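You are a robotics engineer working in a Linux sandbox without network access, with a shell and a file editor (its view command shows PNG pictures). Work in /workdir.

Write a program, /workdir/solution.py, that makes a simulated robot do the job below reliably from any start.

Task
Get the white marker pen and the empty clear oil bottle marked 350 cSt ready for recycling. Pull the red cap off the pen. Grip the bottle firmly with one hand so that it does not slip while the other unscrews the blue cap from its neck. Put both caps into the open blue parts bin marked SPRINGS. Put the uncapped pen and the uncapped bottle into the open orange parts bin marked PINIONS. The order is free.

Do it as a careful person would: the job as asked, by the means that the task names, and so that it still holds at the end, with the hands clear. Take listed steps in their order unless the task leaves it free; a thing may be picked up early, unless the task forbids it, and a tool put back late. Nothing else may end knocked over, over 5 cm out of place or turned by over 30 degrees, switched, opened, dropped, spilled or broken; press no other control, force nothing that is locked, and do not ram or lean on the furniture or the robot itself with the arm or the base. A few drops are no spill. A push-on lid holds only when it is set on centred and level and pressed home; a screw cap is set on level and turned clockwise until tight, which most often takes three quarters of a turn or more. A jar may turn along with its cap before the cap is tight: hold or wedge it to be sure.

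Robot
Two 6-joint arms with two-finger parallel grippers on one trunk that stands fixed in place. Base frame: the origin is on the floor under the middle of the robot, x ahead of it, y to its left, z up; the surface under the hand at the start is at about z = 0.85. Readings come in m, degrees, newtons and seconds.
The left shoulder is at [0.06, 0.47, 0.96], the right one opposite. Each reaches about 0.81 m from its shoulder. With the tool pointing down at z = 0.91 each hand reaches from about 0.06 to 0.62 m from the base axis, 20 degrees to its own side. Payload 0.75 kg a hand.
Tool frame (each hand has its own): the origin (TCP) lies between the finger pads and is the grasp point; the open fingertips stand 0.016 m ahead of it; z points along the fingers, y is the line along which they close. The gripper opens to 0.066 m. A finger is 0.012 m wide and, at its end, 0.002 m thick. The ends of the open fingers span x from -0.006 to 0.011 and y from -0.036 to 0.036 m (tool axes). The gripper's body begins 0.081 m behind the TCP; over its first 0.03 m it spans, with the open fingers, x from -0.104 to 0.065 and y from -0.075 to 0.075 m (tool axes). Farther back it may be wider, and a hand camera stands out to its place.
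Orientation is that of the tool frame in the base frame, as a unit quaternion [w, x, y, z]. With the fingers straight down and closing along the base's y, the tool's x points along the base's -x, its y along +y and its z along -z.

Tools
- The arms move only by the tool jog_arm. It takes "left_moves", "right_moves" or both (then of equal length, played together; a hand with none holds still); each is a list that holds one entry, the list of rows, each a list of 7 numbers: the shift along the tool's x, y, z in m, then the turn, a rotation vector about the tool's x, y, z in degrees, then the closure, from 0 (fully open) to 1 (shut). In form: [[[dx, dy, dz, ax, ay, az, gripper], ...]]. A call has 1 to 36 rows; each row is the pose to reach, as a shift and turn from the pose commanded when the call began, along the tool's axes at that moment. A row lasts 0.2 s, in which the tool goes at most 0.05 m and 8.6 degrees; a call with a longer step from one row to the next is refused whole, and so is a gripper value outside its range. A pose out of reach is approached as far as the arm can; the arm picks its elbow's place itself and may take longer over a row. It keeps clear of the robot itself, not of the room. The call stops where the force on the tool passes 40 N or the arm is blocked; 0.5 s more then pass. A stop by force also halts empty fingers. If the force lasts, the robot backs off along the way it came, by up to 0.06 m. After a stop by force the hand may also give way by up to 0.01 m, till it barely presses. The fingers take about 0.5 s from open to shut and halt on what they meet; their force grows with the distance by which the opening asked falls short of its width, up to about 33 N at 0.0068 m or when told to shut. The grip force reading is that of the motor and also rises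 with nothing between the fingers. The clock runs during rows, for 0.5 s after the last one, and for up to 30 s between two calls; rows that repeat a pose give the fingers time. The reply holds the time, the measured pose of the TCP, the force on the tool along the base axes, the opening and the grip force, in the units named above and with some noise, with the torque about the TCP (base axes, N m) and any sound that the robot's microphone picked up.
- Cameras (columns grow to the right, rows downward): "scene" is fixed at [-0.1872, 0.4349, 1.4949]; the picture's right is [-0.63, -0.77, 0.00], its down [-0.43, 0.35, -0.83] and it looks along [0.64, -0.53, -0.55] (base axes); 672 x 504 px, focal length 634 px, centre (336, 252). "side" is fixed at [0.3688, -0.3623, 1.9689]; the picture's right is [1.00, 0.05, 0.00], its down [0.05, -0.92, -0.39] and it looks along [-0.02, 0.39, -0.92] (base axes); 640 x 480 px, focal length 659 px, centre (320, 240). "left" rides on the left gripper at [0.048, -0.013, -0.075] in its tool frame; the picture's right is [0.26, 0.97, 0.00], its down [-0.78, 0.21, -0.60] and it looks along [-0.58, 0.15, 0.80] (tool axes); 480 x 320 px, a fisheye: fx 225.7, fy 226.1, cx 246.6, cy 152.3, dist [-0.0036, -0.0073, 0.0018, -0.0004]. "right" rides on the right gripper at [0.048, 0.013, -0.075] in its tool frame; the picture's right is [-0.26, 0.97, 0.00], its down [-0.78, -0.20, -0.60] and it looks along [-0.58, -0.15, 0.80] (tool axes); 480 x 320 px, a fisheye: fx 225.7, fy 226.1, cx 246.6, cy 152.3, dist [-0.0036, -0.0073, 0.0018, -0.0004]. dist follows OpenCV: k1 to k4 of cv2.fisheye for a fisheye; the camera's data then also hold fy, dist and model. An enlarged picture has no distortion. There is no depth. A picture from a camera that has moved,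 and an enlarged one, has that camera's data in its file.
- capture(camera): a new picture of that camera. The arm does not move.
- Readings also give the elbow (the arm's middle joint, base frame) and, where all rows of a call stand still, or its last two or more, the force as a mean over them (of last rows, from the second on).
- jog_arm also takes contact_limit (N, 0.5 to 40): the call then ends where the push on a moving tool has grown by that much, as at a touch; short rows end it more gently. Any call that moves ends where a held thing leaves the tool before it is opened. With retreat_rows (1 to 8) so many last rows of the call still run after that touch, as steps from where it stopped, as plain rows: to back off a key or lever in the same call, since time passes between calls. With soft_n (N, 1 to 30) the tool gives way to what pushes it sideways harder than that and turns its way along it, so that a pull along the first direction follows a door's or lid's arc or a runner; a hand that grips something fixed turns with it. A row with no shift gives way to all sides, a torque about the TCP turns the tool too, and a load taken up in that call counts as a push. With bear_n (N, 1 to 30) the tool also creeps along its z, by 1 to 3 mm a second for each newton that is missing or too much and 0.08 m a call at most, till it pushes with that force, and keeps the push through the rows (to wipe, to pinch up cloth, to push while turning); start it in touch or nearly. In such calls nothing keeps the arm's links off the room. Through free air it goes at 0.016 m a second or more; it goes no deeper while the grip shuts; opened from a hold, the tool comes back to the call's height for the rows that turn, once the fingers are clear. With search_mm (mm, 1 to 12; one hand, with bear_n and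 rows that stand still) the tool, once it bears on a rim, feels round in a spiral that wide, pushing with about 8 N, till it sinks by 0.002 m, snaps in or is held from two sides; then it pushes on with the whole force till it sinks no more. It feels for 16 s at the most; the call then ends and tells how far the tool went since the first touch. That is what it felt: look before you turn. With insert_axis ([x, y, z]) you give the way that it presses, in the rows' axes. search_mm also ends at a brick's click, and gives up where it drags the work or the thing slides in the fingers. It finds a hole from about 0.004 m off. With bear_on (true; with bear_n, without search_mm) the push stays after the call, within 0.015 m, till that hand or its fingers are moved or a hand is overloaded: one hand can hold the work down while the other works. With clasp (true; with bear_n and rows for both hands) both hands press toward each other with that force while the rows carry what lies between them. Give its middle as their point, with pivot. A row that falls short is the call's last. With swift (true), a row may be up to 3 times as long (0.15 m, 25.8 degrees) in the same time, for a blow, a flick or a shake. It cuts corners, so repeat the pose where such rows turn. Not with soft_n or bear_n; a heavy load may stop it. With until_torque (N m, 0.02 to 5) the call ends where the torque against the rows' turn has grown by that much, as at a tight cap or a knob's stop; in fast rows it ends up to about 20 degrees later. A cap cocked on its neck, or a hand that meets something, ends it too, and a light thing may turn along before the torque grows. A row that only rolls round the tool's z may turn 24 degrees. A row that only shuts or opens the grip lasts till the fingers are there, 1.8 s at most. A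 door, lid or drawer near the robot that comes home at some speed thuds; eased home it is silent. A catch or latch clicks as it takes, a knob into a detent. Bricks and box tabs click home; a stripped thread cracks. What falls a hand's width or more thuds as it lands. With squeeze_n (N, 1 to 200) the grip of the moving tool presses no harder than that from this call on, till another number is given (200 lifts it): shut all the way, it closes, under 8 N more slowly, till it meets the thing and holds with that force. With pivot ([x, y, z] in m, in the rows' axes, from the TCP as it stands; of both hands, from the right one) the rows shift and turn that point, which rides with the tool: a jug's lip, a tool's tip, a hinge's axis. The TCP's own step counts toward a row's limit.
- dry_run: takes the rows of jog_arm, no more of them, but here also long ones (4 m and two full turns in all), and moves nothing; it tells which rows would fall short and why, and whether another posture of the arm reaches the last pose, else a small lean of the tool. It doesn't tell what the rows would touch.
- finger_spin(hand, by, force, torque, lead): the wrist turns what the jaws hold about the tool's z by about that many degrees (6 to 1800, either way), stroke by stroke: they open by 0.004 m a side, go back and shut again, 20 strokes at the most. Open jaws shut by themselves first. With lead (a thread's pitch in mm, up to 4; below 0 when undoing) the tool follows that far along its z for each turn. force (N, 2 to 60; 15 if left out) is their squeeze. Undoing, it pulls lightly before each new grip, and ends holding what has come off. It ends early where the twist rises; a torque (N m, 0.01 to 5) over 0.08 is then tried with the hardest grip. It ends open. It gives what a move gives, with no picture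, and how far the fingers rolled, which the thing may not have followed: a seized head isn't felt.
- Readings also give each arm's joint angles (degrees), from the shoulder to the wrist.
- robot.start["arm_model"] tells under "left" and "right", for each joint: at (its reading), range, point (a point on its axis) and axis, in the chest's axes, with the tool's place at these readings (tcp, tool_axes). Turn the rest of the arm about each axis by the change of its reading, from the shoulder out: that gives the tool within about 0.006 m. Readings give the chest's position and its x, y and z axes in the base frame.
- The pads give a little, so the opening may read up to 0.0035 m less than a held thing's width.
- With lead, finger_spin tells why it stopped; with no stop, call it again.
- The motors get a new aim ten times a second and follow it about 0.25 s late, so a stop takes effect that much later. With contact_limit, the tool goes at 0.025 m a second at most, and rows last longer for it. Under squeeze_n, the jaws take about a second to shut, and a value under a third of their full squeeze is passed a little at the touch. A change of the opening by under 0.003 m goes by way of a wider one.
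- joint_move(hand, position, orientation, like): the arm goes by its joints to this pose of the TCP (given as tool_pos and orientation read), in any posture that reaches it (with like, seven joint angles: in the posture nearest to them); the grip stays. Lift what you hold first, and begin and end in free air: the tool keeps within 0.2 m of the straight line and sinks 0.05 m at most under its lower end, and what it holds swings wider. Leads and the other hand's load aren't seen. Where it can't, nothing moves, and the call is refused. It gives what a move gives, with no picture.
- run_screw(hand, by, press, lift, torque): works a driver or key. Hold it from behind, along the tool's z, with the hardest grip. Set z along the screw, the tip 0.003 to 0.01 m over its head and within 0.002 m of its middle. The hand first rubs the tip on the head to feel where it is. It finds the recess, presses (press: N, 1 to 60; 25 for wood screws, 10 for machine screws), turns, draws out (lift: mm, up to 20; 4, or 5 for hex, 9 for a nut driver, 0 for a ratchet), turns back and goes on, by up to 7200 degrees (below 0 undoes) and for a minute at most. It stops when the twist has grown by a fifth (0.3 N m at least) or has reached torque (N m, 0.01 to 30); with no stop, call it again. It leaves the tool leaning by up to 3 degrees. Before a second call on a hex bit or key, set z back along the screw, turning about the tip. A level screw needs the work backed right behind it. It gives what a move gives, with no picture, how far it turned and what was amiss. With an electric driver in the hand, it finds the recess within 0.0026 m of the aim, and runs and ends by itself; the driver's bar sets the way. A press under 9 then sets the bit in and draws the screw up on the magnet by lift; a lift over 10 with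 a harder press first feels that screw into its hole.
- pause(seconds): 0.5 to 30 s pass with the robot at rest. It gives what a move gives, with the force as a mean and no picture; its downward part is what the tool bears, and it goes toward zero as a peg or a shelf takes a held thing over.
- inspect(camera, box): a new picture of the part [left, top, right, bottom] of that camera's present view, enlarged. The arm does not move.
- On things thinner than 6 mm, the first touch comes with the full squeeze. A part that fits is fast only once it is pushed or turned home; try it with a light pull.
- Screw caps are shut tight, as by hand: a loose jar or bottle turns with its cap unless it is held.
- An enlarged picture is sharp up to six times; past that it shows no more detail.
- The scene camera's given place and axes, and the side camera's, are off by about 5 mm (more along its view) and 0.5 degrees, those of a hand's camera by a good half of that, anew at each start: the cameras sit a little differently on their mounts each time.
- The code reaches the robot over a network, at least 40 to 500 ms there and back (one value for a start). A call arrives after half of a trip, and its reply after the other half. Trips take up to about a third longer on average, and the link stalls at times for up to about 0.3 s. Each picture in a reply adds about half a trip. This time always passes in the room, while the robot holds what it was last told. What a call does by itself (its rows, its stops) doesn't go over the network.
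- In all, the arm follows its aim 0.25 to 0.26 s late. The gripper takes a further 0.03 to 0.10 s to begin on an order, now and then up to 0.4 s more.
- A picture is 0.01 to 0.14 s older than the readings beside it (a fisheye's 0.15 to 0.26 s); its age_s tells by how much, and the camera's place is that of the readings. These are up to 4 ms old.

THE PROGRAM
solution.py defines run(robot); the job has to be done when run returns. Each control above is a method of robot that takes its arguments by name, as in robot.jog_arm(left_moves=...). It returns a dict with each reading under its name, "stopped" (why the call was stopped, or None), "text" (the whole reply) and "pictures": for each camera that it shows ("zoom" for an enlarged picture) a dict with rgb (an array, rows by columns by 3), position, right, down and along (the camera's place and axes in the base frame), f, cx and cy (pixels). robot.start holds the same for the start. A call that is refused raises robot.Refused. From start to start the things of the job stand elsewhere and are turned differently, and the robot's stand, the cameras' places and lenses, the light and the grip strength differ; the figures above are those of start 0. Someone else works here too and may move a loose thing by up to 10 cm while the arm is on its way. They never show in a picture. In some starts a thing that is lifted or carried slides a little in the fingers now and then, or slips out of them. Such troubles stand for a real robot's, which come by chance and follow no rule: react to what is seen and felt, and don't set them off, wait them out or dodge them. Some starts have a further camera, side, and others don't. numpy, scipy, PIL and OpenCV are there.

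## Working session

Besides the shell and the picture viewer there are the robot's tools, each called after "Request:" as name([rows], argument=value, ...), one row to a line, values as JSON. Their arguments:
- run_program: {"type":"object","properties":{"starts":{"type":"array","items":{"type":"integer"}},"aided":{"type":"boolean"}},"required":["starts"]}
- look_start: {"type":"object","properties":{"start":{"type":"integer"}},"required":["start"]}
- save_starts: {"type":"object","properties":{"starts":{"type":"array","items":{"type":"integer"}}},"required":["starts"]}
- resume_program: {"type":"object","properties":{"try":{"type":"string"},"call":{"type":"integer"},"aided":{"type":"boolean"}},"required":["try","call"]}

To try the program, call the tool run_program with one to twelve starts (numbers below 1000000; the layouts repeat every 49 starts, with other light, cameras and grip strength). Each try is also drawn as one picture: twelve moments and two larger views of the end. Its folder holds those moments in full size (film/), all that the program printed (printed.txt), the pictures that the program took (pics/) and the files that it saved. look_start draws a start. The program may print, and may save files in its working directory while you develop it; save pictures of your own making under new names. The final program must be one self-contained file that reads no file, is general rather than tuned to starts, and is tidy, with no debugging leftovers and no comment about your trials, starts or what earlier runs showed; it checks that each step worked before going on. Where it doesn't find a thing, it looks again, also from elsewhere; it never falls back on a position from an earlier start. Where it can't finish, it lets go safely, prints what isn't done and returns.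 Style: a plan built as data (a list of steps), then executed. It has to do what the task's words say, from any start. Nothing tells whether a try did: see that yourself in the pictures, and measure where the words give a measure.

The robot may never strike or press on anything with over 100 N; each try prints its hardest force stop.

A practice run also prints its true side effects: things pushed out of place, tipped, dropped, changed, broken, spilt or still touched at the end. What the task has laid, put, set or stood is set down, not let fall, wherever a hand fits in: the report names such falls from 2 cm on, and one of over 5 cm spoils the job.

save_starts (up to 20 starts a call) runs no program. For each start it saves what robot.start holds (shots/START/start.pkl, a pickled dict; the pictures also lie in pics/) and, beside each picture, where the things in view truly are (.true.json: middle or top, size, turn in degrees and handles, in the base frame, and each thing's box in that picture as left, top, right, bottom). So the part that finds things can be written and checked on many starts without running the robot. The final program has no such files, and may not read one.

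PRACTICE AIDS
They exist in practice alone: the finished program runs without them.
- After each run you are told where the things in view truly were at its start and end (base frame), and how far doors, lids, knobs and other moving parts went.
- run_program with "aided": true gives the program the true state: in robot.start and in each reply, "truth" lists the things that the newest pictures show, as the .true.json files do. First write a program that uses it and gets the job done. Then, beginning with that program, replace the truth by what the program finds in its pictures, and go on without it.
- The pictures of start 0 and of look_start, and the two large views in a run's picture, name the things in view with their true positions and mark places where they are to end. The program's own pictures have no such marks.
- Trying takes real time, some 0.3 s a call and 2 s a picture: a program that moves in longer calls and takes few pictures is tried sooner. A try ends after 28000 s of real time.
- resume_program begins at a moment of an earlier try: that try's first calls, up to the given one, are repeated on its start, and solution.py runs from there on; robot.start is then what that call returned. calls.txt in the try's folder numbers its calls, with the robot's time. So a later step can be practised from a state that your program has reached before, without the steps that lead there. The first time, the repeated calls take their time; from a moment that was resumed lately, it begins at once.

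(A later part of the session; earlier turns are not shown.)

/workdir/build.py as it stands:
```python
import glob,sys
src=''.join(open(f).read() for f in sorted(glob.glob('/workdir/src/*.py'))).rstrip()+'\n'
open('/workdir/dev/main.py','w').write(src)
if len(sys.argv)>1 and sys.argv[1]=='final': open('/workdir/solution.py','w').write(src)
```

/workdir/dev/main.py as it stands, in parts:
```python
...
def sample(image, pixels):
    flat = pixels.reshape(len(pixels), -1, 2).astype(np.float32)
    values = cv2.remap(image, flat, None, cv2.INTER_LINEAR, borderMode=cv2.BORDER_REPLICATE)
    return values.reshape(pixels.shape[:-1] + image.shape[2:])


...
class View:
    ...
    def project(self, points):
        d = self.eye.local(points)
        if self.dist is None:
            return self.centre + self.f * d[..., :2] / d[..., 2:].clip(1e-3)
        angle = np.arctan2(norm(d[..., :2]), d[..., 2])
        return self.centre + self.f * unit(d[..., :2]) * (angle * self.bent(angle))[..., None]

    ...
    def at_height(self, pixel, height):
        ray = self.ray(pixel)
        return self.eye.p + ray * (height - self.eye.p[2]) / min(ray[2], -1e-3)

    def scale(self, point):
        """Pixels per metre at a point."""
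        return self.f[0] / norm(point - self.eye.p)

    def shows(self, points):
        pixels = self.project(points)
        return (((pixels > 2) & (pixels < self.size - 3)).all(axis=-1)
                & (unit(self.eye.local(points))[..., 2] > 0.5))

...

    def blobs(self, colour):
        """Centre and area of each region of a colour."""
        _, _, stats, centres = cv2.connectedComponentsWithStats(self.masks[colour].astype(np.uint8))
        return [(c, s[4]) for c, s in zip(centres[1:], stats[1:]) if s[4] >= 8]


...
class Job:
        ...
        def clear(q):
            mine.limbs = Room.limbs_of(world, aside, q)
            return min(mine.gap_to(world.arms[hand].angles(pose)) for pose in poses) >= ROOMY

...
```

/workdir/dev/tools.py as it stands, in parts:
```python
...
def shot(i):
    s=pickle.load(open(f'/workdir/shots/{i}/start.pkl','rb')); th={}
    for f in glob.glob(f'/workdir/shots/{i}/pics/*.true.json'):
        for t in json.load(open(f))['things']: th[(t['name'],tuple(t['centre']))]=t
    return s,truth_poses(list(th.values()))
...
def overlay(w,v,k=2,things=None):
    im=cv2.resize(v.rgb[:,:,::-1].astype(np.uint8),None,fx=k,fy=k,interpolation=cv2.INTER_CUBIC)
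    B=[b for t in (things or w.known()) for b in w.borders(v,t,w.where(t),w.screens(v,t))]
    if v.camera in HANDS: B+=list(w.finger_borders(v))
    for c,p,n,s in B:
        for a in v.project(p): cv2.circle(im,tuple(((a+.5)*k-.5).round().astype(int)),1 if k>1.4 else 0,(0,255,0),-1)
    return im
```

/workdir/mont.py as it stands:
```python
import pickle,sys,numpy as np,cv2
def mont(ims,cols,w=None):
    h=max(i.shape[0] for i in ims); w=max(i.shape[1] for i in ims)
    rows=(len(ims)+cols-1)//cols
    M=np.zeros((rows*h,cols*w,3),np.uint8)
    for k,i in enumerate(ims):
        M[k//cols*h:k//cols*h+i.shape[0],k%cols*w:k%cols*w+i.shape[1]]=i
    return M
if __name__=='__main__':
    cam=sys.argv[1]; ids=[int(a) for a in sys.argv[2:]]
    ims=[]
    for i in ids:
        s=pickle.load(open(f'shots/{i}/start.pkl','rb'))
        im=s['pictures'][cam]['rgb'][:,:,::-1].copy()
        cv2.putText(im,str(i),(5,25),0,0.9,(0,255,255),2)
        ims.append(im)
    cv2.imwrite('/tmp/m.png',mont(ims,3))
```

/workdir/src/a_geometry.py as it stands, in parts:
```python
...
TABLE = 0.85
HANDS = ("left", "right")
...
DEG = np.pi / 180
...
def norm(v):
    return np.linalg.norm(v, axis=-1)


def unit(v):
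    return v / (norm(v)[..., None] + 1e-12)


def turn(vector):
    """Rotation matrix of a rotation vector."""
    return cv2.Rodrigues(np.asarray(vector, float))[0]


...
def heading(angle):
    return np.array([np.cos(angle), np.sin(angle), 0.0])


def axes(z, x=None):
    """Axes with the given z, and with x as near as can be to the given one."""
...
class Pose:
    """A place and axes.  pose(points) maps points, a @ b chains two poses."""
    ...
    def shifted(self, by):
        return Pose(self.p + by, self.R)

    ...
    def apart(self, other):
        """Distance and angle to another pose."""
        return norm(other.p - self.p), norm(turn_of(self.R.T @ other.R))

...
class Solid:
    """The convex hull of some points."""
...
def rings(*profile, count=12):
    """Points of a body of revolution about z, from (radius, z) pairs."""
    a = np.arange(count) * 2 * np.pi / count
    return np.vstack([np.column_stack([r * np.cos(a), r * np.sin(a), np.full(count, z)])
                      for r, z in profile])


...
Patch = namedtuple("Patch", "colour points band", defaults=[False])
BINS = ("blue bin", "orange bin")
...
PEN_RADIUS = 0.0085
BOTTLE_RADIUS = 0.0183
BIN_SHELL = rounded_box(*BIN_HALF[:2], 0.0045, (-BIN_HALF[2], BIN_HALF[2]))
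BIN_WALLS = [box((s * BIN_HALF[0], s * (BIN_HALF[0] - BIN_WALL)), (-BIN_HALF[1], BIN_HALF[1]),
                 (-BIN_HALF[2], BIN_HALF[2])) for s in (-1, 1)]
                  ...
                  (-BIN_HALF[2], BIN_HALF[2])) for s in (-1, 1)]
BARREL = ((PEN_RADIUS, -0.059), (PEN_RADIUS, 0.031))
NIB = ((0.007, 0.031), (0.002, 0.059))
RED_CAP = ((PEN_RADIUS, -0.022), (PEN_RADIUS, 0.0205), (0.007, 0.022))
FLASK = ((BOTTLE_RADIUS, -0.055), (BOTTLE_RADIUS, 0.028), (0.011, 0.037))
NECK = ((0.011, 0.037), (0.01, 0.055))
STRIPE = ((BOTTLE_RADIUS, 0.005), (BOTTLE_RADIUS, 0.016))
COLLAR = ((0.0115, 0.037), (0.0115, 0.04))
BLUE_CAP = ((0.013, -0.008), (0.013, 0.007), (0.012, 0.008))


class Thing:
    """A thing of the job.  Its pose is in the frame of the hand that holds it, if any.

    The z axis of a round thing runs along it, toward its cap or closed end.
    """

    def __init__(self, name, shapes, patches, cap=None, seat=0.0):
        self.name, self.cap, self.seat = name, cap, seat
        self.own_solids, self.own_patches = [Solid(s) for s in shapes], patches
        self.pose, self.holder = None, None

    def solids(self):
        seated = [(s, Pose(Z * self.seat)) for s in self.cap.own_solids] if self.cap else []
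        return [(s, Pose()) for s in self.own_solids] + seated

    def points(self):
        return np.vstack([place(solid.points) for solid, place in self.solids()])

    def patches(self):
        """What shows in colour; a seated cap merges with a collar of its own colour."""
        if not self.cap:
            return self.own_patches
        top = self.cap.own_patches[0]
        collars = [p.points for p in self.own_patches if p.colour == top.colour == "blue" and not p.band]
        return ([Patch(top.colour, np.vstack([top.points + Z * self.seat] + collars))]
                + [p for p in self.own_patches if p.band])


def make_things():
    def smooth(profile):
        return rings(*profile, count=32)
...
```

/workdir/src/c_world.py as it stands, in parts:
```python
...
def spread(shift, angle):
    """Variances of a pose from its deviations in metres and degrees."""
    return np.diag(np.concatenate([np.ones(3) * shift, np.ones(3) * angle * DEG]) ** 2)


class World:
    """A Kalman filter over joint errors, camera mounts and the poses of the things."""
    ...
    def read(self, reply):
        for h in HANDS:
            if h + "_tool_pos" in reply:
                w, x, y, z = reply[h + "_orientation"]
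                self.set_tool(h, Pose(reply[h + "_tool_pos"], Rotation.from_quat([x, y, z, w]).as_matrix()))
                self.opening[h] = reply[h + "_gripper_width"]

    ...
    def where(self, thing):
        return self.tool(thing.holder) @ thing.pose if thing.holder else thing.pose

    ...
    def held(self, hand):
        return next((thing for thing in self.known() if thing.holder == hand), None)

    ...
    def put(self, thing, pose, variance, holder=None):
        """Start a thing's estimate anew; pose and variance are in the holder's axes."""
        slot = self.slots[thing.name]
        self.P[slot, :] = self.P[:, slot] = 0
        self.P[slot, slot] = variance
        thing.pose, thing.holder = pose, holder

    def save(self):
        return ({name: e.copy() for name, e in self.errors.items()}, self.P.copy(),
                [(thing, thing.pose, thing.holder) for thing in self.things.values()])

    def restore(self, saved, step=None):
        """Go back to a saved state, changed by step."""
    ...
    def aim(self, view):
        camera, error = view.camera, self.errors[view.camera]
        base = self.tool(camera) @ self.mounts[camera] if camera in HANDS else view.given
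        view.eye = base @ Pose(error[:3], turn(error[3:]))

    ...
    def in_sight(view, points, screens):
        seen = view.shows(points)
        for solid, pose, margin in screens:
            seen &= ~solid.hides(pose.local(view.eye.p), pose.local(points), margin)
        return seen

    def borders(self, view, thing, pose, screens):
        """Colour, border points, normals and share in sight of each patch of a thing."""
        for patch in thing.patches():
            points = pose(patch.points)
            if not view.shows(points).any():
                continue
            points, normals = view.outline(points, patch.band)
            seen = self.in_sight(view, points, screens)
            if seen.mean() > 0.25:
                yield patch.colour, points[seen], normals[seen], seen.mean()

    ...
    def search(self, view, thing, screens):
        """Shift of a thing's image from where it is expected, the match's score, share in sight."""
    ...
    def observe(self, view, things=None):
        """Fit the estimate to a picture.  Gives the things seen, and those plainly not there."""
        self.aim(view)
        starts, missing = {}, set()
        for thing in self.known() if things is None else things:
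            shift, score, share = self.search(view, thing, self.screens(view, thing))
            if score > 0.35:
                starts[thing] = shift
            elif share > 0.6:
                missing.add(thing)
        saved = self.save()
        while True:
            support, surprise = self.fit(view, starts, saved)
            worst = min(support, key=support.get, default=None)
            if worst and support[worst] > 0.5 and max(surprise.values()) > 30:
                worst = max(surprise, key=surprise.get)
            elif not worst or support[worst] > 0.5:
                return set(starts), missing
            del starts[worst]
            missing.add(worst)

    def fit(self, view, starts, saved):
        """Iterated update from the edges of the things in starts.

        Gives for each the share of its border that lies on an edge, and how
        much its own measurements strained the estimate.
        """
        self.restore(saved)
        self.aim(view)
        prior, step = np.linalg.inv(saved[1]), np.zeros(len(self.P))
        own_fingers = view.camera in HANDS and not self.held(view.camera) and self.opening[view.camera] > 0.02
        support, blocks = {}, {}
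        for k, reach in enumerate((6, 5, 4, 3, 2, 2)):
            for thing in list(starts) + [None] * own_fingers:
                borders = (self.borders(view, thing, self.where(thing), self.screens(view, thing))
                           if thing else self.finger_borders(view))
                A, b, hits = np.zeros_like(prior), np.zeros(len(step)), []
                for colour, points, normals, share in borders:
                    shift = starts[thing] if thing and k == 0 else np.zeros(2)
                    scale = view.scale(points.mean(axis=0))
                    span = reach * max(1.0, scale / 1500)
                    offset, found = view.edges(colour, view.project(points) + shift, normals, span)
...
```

View /tmp/m.png

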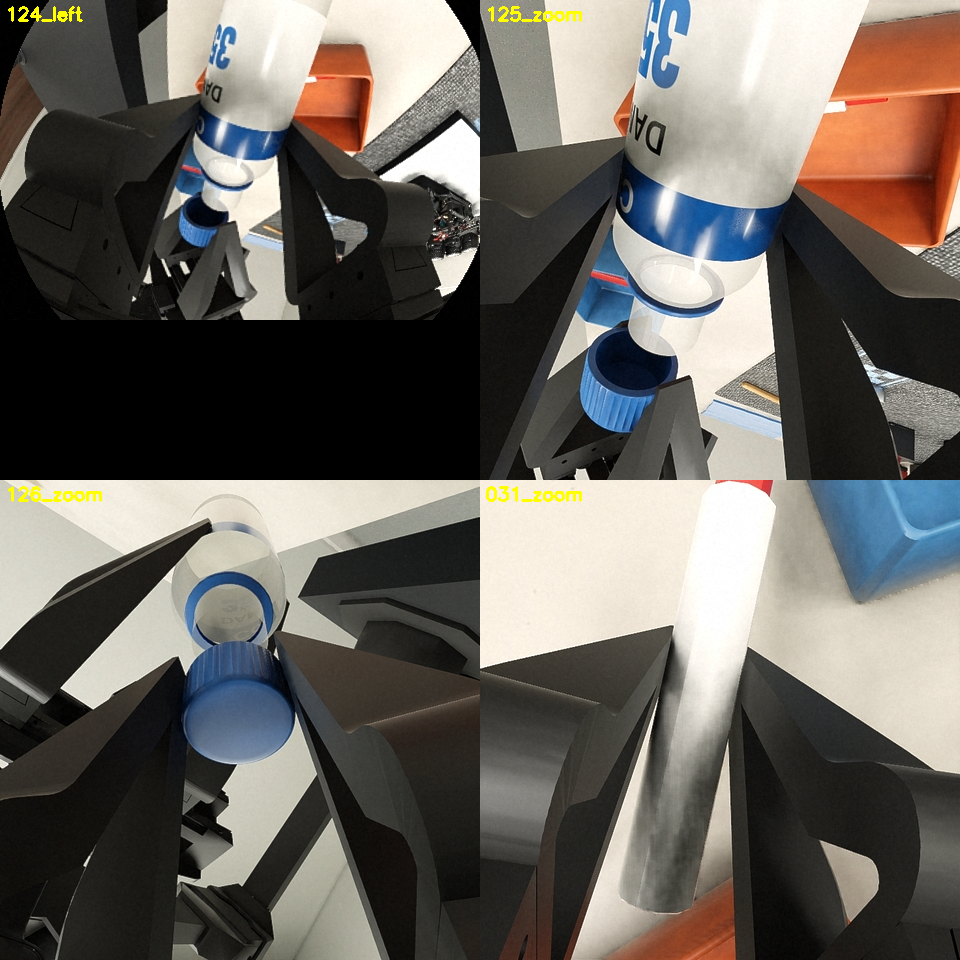

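```bash
cd /workdir && python3 - <<'EOF'
import re
p='src/a_geometry.py'; s=open(p).read()
a=s.index('BARREL = (')
s=s[:a]+'''BARREL = ((PEN_RADIUS, -0.059), (PEN_RADIUS, 0.031))
NIB = ((0.007, 0.031), (0.002, 0.059))
NIB_COLLAR = ((0.0055, 0.031), (0.0055, 0.049))
RED_CAP = ((PEN_RADIUS, -0.022), (PEN_RADIUS, 0.0205), (0.007, 0.022))
FLASK = ((BOTTLE_RADIUS, -0.055), (BOTTLE_RADIUS, 0.028), (0.011, 0.037))
LABEL = ((BOTTLE_RADIUS, -0.04), (BOTTLE_RADIUS, 0.0))
STRIPE = ((BOTTLE_RADIUS, 0.005), (BOTTLE_RADIUS, 0.016))
NECK = ((0.012, 0.037), (0.01, 0.055))
BLUE_CAP = ((0.013, -0.008), (0.013, 0.007), (0.012, 0.008))
BLUE_CAP_AND_RING = ((0.012, 0.0395), (0.013, 0.042), (0.013, 0.057), (0.012, 0.058))


class Thing:
    """A thing of the job.  Its pose is in the frame of the hand that holds it, if any.

    The z axis of a round thing runs along it, toward its cap or closed end.
    pale is the profile of its white part.  capped_patches show while the cap is on.
    """

    def __init__(self, name, shapes, patches, pale=None, cap=None, seat=0.0, capped_patches=()):
        self.name, self.pale, self.cap, self.seat = name, pale, cap, seat
        self.own_solids = [Solid(shape) for shape in shapes]
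        self.own_patches, self.capped_patches = patches, capped_patches
        self.pose, self.holder = None, None

    def solids(self):
        seated = [(s, Pose(Z * self.seat)) for s in self.cap.own_solids] if self.cap else []
        return [(s, Pose()) for s in self.own_solids] + seated

    def points(self):
        return np.vstack([place(solid.points) for solid, place in self.solids()])

    def patches(self):
        return self.capped_patches if self.cap else self.own_patches

    def rests(self):
        """Axes in which the thing can rest on the bench."""
        if self.name in BINS:
            return [turn(Z * yaw * DEG) for yaw in range(0, 180, 12)]
        laid = [axes(heading(yaw * DEG), Z) for yaw in range(0, 360, 20)]
        return laid if self.name == "pen" else laid + [np.eye(3)]


def make_things():
    def patch(colour, profile, along=0.0, band=False):
        return Patch(colour, rings(*profile, count=32) + Z * along, band)

    red = Thing("red cap", [rings(*RED_CAP)], [patch("red", RED_CAP)])
    blue = Thing("blue cap", [rings(*BLUE_CAP)], [patch("blue", BLUE_CAP)])
    stripe = patch("blue", STRIPE, band=True)
    return {thing.name: thing for thing in (
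        Thing("blue bin", BIN_WALLS, [Patch("blue", BIN_SHELL)]),
        Thing("orange bin", BIN_WALLS, [Patch("orange", BIN_SHELL)]),
        Thing("pen", [rings(*BARREL), rings(*NIB)], [patch("red", NIB_COLLAR)], BARREL,
              red, 0.053, [patch("red", RED_CAP, 0.053)]),
        Thing("bottle", [rings(*FLASK), rings(*NECK)], [stripe], LABEL,
              blue, 0.05, [patch("blue", BLUE_CAP_AND_RING), stripe]),
        red, blue)}
'''
open(p,'w').write(s)

p='src/b_vision.py'; s=open(p).read()
s=s.replace('''    def blobs(self, colour):''','''    def ridge(self, middles, along, radius):
        """How plainly a white rod with these points on its axis stands out."""
        across = unit(np.cross(along, middles - self.eye.p))
        offsets = radius * np.linspace(-1.6, 1.6, 13)
        tones = np.median(sample(self.rgb, self.project(middles[:, None] + across[:, None] * offsets[:, None])), axis=0)
        grey, core = tones.mean(axis=1), tones[4:9]
        white = core.mean(axis=1).max() > 0.85 * grey.max() and np.ptp(core.mean(axis=0)) < 0.25 * core.mean()
        return abs(np.diff(grey)).sum() / grey.max() if white else 0.0

    def blobs(self, colour):''')
open(p,'w').write(s)

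p='src/c_world.py'; s=open(p).read()
s=s.replace('''            support, surprise = self.fit(view, starts, saved)''','''            support, surprise = self.fit(view, starts, saved, fingers=things is None)''')
s=s.replace('''    def fit(self, view, starts, saved):''','''    def fit(self, view, starts, saved, fingers):''')
s=s.replace('''        own_fingers = view.camera in HANDS and not self.held(view.camera) and self.opening[view.camera] > 0.02
''','''        fingers &= view.camera in HANDS and not self.held(view.camera) and self.opening[view.camera] > 0.02
''').replace("[None] * own_fingers","[None] * fingers")
s=s.replace('''            if not view.shows(points).any():
                continue
''','''            end_on = abs(unit(points.mean(axis=0) - view.eye.p) @ pose.R[:, 2]) > 0.82
            if not view.shows(points).any() or patch.band and end_on:
                continue
''')
open(p,'w').write(s)
open('src/d_find.py','w').write('''

# ----------------------------------------------------------------- finding

BENCH_LOW, BENCH_HIGH = np.array([0.15, -0.55]), np.array([0.68, 0.6])
GUESS = spread(np.array([0.007, 0.007, 0.0007]), np.array([0.3, 0.3, 7]))


def guesses(world, view, thing):
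    """Resting poses that put the thing's chief patch on a region of its colour."""
    patch, points = thing.patches()[0], thing.points()
    middle = patch.points.mean(axis=0)
    for pixel, area in view.blobs(patch.colour):
        for R in thing.rests():
            height = (R @ middle)[2] - (points @ R[2]).min()
            floor = TABLE if thing.name in BINS else world.floor(view.at_height(pixel, TABLE + height))
            pose = Pose(view.at_height(pixel, floor + height) - R @ middle, R)
            if not ((BENCH_LOW < pose.p[:2]) & (pose.p[:2] < BENCH_HIGH)).all():
                continue
            corners = view.project(pose(patch.points)).astype(np.float32)
            if 0.15 < area / (cv2.contourArea(cv2.convexHull(corners)) + 1) < 2.5:
                yield pose


def evidence(world, views, thing):
    """Above 0 as far as the pictures show the thing where it is taken to be."""
    pose, total, weight = world.where(thing), 0.0, 0.6
    for view in views:
        world.aim(view)
        screens = world.screens(view, thing)
        _, score, share = world.search(view, thing, screens)
        if thing.pale:
            (radius, low), (_, high) = thing.pale
            middles = pose(np.outer(np.linspace(low, high, 16)[1:-1], Z))
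            middles = middles[world.in_sight(view, middles, screens)]
            if len(middles) > 3:
                score += min(view.ridge(middles, pose.R[:, 2], radius), 0.6) / 2 - 0.15
        share *= min(view.scale(pose.p) / 600, 2)
        total += share * (score - 0.45)
        weight += share
    return total / weight


def find(world, views, thing):
    """Place a resting thing where the pictures, all of this moment, show it best.

    Tells whether they show it.  If they don't, the estimate stays as it was.
    """
    saved, last, rated = world.save(), thing.pose, []
    outcomes = [(evidence(world, views, thing) + 0.03, saved)] if last else []
    for view in views:
        world.aim(view)
        screens = world.screens(view, thing)
        for pose in guesses(world, view, thing):
            world.put(thing, pose, GUESS * (6 if thing.name in BINS else 1))
            shift, score, share = world.search(view, thing, screens)
            if score > 0.35:
                middle = pose(thing.patches()[0].points.mean(axis=0))
                moved = view.at_height(view.project(middle) + shift, middle[2]) - middle
                rated.append((score + 0.2 * share, pose.shifted(moved), view))
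    tried = []
    for _, pose, first in sorted(rated, key=lambda entry: -entry[0]):
        if len(tried) == 12 or any(pose.apart(t)[0] < 0.025 and pose.apart(t)[1] < 50 * DEG for t in tried):
            continue
        tried.append(pose)
        world.restore(saved)
        world.put(thing, pose, GUESS)
        if any([world.observe(view, [thing])[0] for view in sorted(views, key=lambda v: v is not first)]):
            way = norm(thing.pose.p - last.p) if last else 0.0
            outcomes.append((evidence(world, views, thing) - max(0, way - 0.15), world.save()))
    score, state = max(outcomes, key=lambda entry: entry[0], default=(0, saved))
    world.restore(state if score > 0.05 else saved)
    return score > 0.05
''')
EOF
python3 build.py
cat > dev/t10.py <<'EOF'
from tools import *
import main
ev=main.evidence; LOG=[]
def evid(w,views,t):
    e=ev(w,views,t); LOG.append((e,w.where(t))); return e
main.evidence=evid
side=sys.argv[1]=='1'
for i in map(int,sys.argv[2:]):
    s,T=shot(i)
    if not side: del s['pictures']['side']
    w=World(s); views=[w.view(c,p) for c,p in s['pictures'].items()]; o=f'{i:2d}'; t0=time.time()
    for n in ('orange bin','blue bin','bottle','pen'):
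        LOG.clear(); t=w.things[n]; ok=find(w,views,t)
        if n not in T: o+=f' | {n} notruth {ok}'; continue
        def good(p): return norm(p.p-T[n].p)<.02 and (abs(p.R[:,0]@T[n].R[:,0])>.98 if n in BINS else p.R[:,2]@T[n].R[:,2]>.98)
        g=max([e for e,p in LOG if good(p)],default=-9); b=max([e for e,p in LOG if not good(p)],default=-9)
        o+=f' | {n[:3]} '+((f'{1000*norm(t.pose.p-T[n].p):3.0f}' if good(t.pose) else 'BAD') if ok else 'NO ')+f' {g:5.2f} {b:5.2f}'
    print(o,f'{time.time()-t0:.0f}s',flush=True)
EOF
cd dev; export OMP_NUM_THREADS=1 OPENBLAS_NUM_THREADS=1; (python3 t10.py 1 $(seq 0 11) > /tmp/a.txt 2>&1 &) ; python3 t10.py 0 $(seq 0 11) > /tmp/b.txt 2>&1; sleep 30; cat /tmp/a.txt; echo; cat /tmp/b.txt
```

```text
 0 | ora   1  0.44  0.10 | blu   6  0.44  0.12 | bot   2  0.30 -0.13 | pen   8  0.40  0.23 6s
 1 | ora  10  0.44  0.09 | blu  17  0.45  0.08 | bot  15  0.30 -9.00 | pen  13  0.35  0.14 5s
 2 | ora   3  0.45  0.09 | blu   4  0.47  0.07 | bot   3  0.42  0.04 | pen  11  0.50  0.34 5s
 3 | ora   6  0.47  0.13 | blu   2  0.45  0.04 | bot   7  0.26 -0.04 | pen   8  0.45  0.25 5s
 4 | ora   8  0.41  0.14 | blu  13  0.46  0.15 | bot   2  0.29 -0.04 | pen  10  0.50  0.29 7s
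 5 | ora   4  0.44  0.11 | blu   5  0.45  0.07 | bot   6  0.45 -0.21 | pen   3  0.47  0.32 10s
 6 | ora   6  0.43 -9.00 | blu   4  0.43  0.04 | bot   3  0.28 -0.16 | pen   7  0.44  0.30 6s
 7 | ora  16  0.47  0.11 | blu  10  0.47  0.11 | bot  10  0.31  0.07 | pen   6  0.54  0.33 10s
 8 | ora BAD  0.41  0.41 | blu  18  0.38  0.11 | bot  17  0.19  0.17 | pen  20  0.16  0.02 13s
 9 | ora   2  0.47  0.10 | blu   4  0.46  0.09 | bot   1  0.32 -0.00 | pen   7  0.54  0.33 12s
10 | ora  14  0.46  0.14 | blu   8  0.46  0.19 | bot   7  0.43  0.15 | pen   8  0.38  0.24 10s

 0 | ora   2  0.42  0.15 | blu   8  0.40  0.09 | bot   3  0.28  0.03 | pen   9  0.29  0.12 4s
 1 | ora  14  0.40  0.12 | blu  17  0.41  0.07 | bot  16  0.28 -9.00 | pen  19  0.27  0.07 4s
 2 | ora   3  0.43  0.03 | blu   4  0.45  0.09 | bot   3  0.33  0.14 | pen  11  0.46  0.34 4s
 3 | ora   9  0.44  0.17 | blu   2  0.44 -9.00 | bot  15  0.24 -0.04 | pen   8  0.41  0.23 3s
 4 | ora   8  0.41  0.17 | blu  18  0.45  0.19 | bot   6  0.27 -9.00 | pen   9  0.48  0.24 4s
 5 | ora  13  0.43  0.42 | blu BAD  0.41  0.41 | bot   7  0.45 -0.16 | pen  14  0.43  0.29 3s
 6 | ora   9  0.38 -9.00 | blu   7  0.38  0.06 | bot   5  0.23 -9.00 | pen   7  0.31  0.21 2s
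 7 | ora   4  0.46  0.45 | blu   7  0.45  0.09 | bot   2  0.28 -0.12 | pen   4  0.50  0.33 7s
 8 | ora BAD  0.37  0.38 | blu  13  0.41 -9.00 | bot BAD -0.05  0.26 | pen  13  0.48  0.29 8s
 9 | ora   2  0.45  0.45 | blu   9  0.45  0.09 | bot   5  0.30 -9.00 | pen  14  0.50  0.30 6s
10 | ora  16  0.44  0.16 | blu   8  0.43  0.20 | bot   9  0.35  0.07 | pen  11  0.34  0.20 9s
11 | ora  15  0.43  0.43 | blu  10  0.39  0.07 | bot  13  0.30 -0.07 | pen   5  0.40  0.21 8s
```

```bash
cd /workdir/dev; sed -i 's/norm(p.p-T\[n\].p)<.02/norm(p.p-T[n].p)<.035/' t10.py; export OMP_NUM_THREADS=1 OPENBLAS_NUM_THREADS=1; python3 t10.py 1 $(seq 8 48) > /tmp/a.txt 2>&1 & python3 t10.py 0 $(seq 8 48) > /tmp/b.txt 2>&1; wait; cat /tmp/a.txt; echo; cat /tmp/b.txt
```

```text
 8 | ora  24  0.41  0.12 | blu  18  0.38  0.11 | bot  17  0.19  0.17 | pen  20  0.16  0.02 10s
 9 | ora   2  0.47  0.10 | blu   4  0.46  0.09 | bot   1  0.32 -0.00 | pen   7  0.54  0.33 10s
10 | ora  14  0.46  0.14 | blu   8  0.46  0.19 | bot   7  0.43  0.15 | pen   8  0.38  0.24 10s
11 | ora  10  0.45  0.28 | blu   5  0.41  0.08 | bot  10  0.32 -0.05 | pen   8  0.42  0.20 9s
12 | ora   3  0.43  0.08 | blu   7  0.46  0.13 | bot  14  0.32 -0.04 | pen  12  0.46  0.31 9s
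13 | ora  11  0.45  0.08 | blu  10  0.43 -9.00 | bot  11  0.39  0.03 | pen   7  0.53  0.31 10s
14 | ora  13  0.45  0.11 | blu   4  0.46  0.05 | bot  11  0.47 -0.16 | pen   4  0.50  0.27 10s
15 | ora  11  0.47  0.08 | blu  14  0.48  0.05 | bot   6  0.38 -0.01 | pen  12  0.43  0.23 7s
16 | ora   4  0.44  0.09 | blu   5  0.48  0.09 | bot   1  0.41  0.15 | pen   5  0.49  0.26 7s
17 | ora   2  0.46  0.06 | blu   8  0.47  0.04 | bot   9  0.31 -0.04 | pen  11  0.52  0.32 9s
18 | ora  10  0.43 -9.00 | blu   7  0.41  0.10 | bot   3  0.31 -0.14 | pen   6  0.37  0.21 9s
19 | ora  13  0.45  0.09 | blu   9  0.45  0.07 | bot  15  0.36  0.09 | pen  12  0.48  0.26 10s
20 | ora   6  0.42 -9.00 | blu  12  0.43  0.10 | bot   9  0.39  0.17 | pen   9  0.38  0.30 8s
21 | ora   7  0.47  0.04 | blu   3  0.45  0.03 | bot   6  0.32  0.02 | pen   4  0.46  0.28 10s
22 | ora   3  0.41 -9.00 | blu  13  0.42  0.13 | bot  10  0.44  0.06 | pen   6  0.47  0.30 7s
23 | ora   8  0.44  0.07 | blu   5  0.44  0.04 | bot   3  0.38  0.14 | pen   5  0.44  0.25 8s
24 | ora   6  0.45  0.18 | blu   5  0.41  0.04 | bot   5  0.26 -0.30 | pen   8  0.48  0.39 6s
25 | ora  20  0.47  0.10 | blu  13  0.45  0.08 | bot  12  0.25 -0.00 | pen   6  0.43  0.28 6s
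26 | ora  10  0.46  0.14 | blu   8  0.46  0.07 | bot  10  0.35 -0.21 | pen   7  0.54  0.34 9s
27 | ora   7  0.47  0.05 | blu   9  0.47  0.10 | bot   4  0.36  0.03 | pen   9  0.43  0.22 9s
28 | ora  11  0.45  0.06 | blu   3  0.48  0.06 | bot   6  0.36  0.14 | pen   1  0.52  0.31 10s
29 | ora   3  0.46  0.14 | blu   0  0.46  0.04 | bot   6  0.36 -0.15 | pen   1  0.53  0.33 7s
30 | ora   7  0.45  0.10 | blu   8  0.44  0.05 | bot   2  0.29 -9.00 | pen   6  0.48  0.28 7s
31 | ora   2  0.43 -9.00 | blu   5  0.46  0.03 | bot   7  0.48 -0.10 | pen   4  0.35  0.13 6s
32 | ora   6  0.43  0.07 | blu   5  0.45  0.08 | bot   3  0.40  0.13 | pen   3  0.53  0.33 8s
33 | ora   4  0.43  0.08 | blu   6  0.47 -9.00 | bot   2  0.36 -0.21 | pen   5  0.47  0.27 5s
34 | ora   5  0.44  0.07 | blu   7  0.44  0.08 | bot  10  0.32 -0.02 | pen   7  0.49  0.31 6s
35 | ora   2  0.45  0.15 | blu   7  0.45  0.02 | bot   1  0.39 -9.00 | pen  11  0.43  0.26 5s
36 | ora   4  0.44  0.13 | blu   7  0.47  0.03 | bot   7  0.18  0.02 | pen   9  0.53  0.33 7s
37 | ora   9  0.44  0.08 | blu   5  0.46  0.10 | bot  12  0.40 -9.00 | pen  10  0.51  0.29 6s
38 | ora  23  0.45  0.11 | blu  10  0.46 -9.00 | bot  18  0.28  0.07 | pen  14  0.49  0.28 6s
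39 | ora   6  0.46  0.08 | blu   3  0.47  0.06 | bot   4  0.46 -9.00 | pen   6  0.46  0.31 4s
40 | ora   8  0.45  0.08 | blu   2  0.42  0.20 | bot  10  0.39 -0.26 | pen   4  0.50  0.26 5s
41 | ora   3  0.47  0.13 | blu   6  0.47  0.02 | bot   4  0.44  0.02 | pen  10  0.48  0.28 8s
42 | ora   3  0.43  0.18 | blu   5  0.47  0.04 | bot   3  0.32 -0.01 | pen   6  0.45  0.25 6s
43 | ora   7  0.39  0.05 | blu   5  0.44 -9.00 | bot   9  0.22 -0.14 | pen   8  0.38  0.29 4s
44 | ora   8  0.43  0.09 | blu   3  0.46  0.04 | bot   5  0.35  0.07 | pen  13  0.43  0.22 6s
45 | ora   8  0.46  0.12 | blu   6  0.46  0.09 | bot  13  0.30  0.12 | pen  13  0.49  0.27 5s
46 | ora  11  0.46  0.10 | blu  10  0.46  0.09 | bot  14  0.29 -0.09 | pen   7  0.52  0.28 10s
47 | ora  13  0.48 -9.00 | blu   7  0.47  0.10 | bot   8  0.50 -9.00 | pen   6  0.39  0.22 5s
48 | ora  10  0.47  0.11 | blu   3  0.47  0.06 | bot   4  0.36 -0.15 | pen   9  0.48  0.26 5s

 8 | ora  30  0.38  0.15 | blu  13  0.41 -9.00 | bot  25  0.26 -0.02 | pen  13  0.48  0.29 7s
 9 | ora   2  0.45  0.10 | blu   9  0.45  0.09 | bot   5  0.30 -9.00 | pen  14  0.50  0.30 6s
10 | ora  16  0.44  0.16 | blu   8  0.43  0.20 | bot   9  0.35  0.07 | pen  11  0.34  0.20 8s
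11 | ora  15  0.43  0.36 | blu  10  0.39  0.07 | bot  13  0.30 -0.07 | pen   5  0.40  0.21 6s
12 | ora   2  0.39  0.10 | blu   8  0.43  0.17 | bot  12  0.32 -0.08 | pen  12  0.40  0.28 5s
13 | ora  14  0.42  0.10 | blu  13  0.40 -9.00 | bot  12  0.49  0.13 | pen  11  0.51  0.29 7s
14 | ora  17  0.43  0.12 | blu  15  0.44  0.06 | bot  19  0.41 -0.30 | pen  13  0.49  0.30 7s
15 | ora  15  0.45  0.07 | blu  21  0.45  0.06 | bot   8  0.37 -9.00 | pen  23  0.39  0.19 6s
16 | ora  11  0.43  0.08 | blu   9  0.46  0.08 | bot  12  0.43 -0.23 | pen   8  0.49  0.29 6s
17 | ora  16  0.44  0.08 | blu   5  0.45  0.05 | bot   8  0.40 -9.00 | pen   6  0.47  0.30 5s
18 | ora  12  0.38 -9.00 | blu  14  0.34  0.14 | bot   5  0.32 -0.02 | pen  14  0.31  0.16 7s
19 | ora  16  0.43  0.05 | blu  11  0.43  0.06 | bot  19  0.26 -0.10 | pen  14  0.44  0.25 5s
20 | ora  13  0.38 -9.00 | blu  11  0.38  0.13 | bot  11  0.38  0.15 | pen   7  0.37  0.29 4s
21 | ora   8  0.45  0.06 | blu  11  0.44  0.09 | bot   5  0.33  0.08 | pen  10  0.47  0.25 7s
22 | ora   2  0.31 -9.00 | blu  16  0.35  0.12 | bot  10  0.45  0.06 | pen  18  0.40  0.27 5s
23 | ora   8  0.40  0.08 | blu   4  0.41  0.06 | bot  14  0.26  0.14 | pen   4  0.41  0.24 6s
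24 | ora   9  0.43  0.17 | blu   1  0.38  0.04 | bot   7  0.12 -0.21 | pen   3  0.43  0.38 7s
25 | ora  23  0.45  0.12 | blu  15  0.45  0.08 | bot  13  0.24  0.02 | pen  11  0.41  0.27 6s
26 | ora  12  0.45  0.14 | blu   9  0.44  0.06 | bot  13  0.35 -0.21 | pen   2  0.51  0.31 6s
27 | ora  10  0.45  0.07 | blu  12  0.45  0.19 | bot   6  0.35  0.12 | pen  12  0.35  0.16 7s
28 | ora  14  0.43  0.10 | blu   6  0.45  0.07 | bot   7  0.34  0.18 | pen   1  0.46  0.28 7s
29 | ora   5  0.45  0.16 | blu  10  0.45  0.04 | bot   5  0.35 -0.24 | pen   9  0.48  0.32 7s
30 | ora   8  0.45  0.08 | blu   8  0.43  0.09 | bot   3  0.26 -9.00 | pen   4  0.45  0.26 6s
31 | ora   8  0.42 -9.00 | blu   2  0.45  0.08 | bot  10  0.42 -0.10 | pen   2  0.26  0.05 4s
32 | ora   7  0.42  0.06 | blu   5  0.44  0.08 | bot   6  0.42  0.15 | pen   7  0.49  0.31 6s
33 | ora   3  0.40  0.08 | blu   7  0.45  0.06 | bot   5  0.33 -0.17 | pen   9  0.44  0.28 6s
34 | ora   7  0.41  0.10 | blu  11  0.40  0.11 | bot  12  0.30 -0.17 | pen   9  0.43  0.28 6s
35 | ora   3  0.44  0.13 | blu   9  0.44 -9.00 | bot   2  0.38 -9.00 | pen  16  0.41  0.22 6s
36 | ora   9  0.42  0.06 | blu   4  0.44  0.05 | bot   7  0.20  0.09 | pen   5  0.44  0.28 6s
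37 | ora  15  0.42 -9.00 | blu  12  0.44  0.09 | bot  14  0.29 -9.00 | pen   8  0.47  0.25 4s
38 | ora  28  0.43  0.13 | blu  17  0.40 -9.00 | bot  29  0.33 -0.07 | pen  16  0.42  0.22 6s
39 | ora  10  0.42  0.12 | blu   3  0.45  0.05 | bot   3  0.34 -9.00 | pen   5  0.45  0.35 6s
40 | ora  11  0.43  0.11 | blu   7  0.41  0.22 | bot  14  0.39 -0.15 | pen   6  0.46  0.25 7s
41 | ora   4  0.46  0.14 | blu  10  0.45 -9.00 | bot   2  0.36  0.03 | pen   9  0.45  0.26 4s
42 | ora   4  0.43  0.21 | blu   6  0.45  0.04 | bot   3  0.31  0.01 | pen   5  0.43  0.23 5s
43 | ora  11  0.33  0.07 | blu  15  0.40 -9.00 | bot BAD  0.13  0.24 | pen  19  0.26  0.22 3s
44 | ora  11  0.44  0.10 | blu   2  0.44  0.31 | bot   5  0.22  0.09 | pen   6  0.38  0.18 4s
45 | ora   9  0.45  0.10 | blu   2  0.45  0.08 | bot  11  0.30 -0.03 | pen   2  0.46  0.24 5s
46 | ora   5  0.44  0.10 | blu   3  0.45  0.07 | bot   6  0.36 -0.01 | pen   1  0.49  0.26 5s
47 | ora   5  0.46 -9.00 | blu   6  0.46  0.05 | bot   5  0.44 -9.00 | pen  10  0.30  0.15 4s
48 | ora  20  0.45  0.09 | blu  18  0.45  0.07 | bot  12  0.25  0.08 | pen  23  0.41  0.22 5s
```

```bash
cd /workdir/dev; cat > t11.py <<'EOF'
from tools import *
ims=[]
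for i in map(int,sys.argv[1:]):
    s,T=shot(i); w=World(s); views=[w.view(c,p) for c,p in s['pictures'].items()]
    for n in ('orange bin','blue bin','bottle','pen'): find(w,views,w.things[n])
    for v in views:
        if v.camera in HANDS: continue
        w.aim(v)
        for n in ('bottle','pen'):
            t=w.things[n]; sc=w.search(v,t,w.screens(v,t)); print(i,v.camera,n,sc[0],'%.2f %.2f'%sc[1:],((t.pose.p-T[n].p)*1000).round())
            k=4; c=v.project(t.pose.p).round().astype(int); im=overlay(w,v,k,[t]); 
            m=cv2.resize(v.masks['blue' if n=='bottle' else 'red'],None,fx=k,fy=k,interpolation=0)
            raw=cv2.resize(v.rgb[:,:,::-1].astype(np.uint8),None,fx=k,fy=k,interpolation=cv2.INTER_CUBIC)
            im[m>0]=im[m>0]//2+np.array([120,0,120],np.uint8)
            for a in (raw,im): ims.append(cv2.getRectSubPix(a,(220,380),tuple(map(float,c*k))) if n=='bottle' else cv2.getRectSubPix(a,(220,380),tuple(map(float,v.project(t.pose(Z*.03))*k))))
cv2.imwrite('/tmp/m.png',mont(ims,8))
EOF
python3 t11.py 8 43 24
```

```text
8 scene bottle [3. 3.] 0.05 1.00 [-18.  -2.  -0.]
8 scene pen [13.7  0. ] 0.05 1.00 [-18.  -8.  -0.]
8 side bottle [0. 0.] 0.99 1.00 [-18.  -2.  -0.]
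8 side pen [0. 0.] 0.83 1.00 [-18.  -8.  -0.]
43 scene bottle [0. 0.] 0.80 1.00 [6. 5. 1.]
43 scene pen [0. 0.] 0.93 1.00 [ 7. -3. -0.]
43 side bottle [0. 0.] 0.63 1.00 [6. 5. 1.]
43 side pen [0. 0.] 0.99 1.00 [ 7. -3. -0.]
24 scene bottle [0. 0.] 0.73 1.00 [5. 4. 0.]
24 scene pen [0. 0.] 0.97 1.00 [ 7. -3. -0.]
24 side bottle [0. 0.] 0.99 1.00 [5. 4. 0.]
24 side pen [0. 0.] 0.95 1.00 [ 7. -3. -0.]
```

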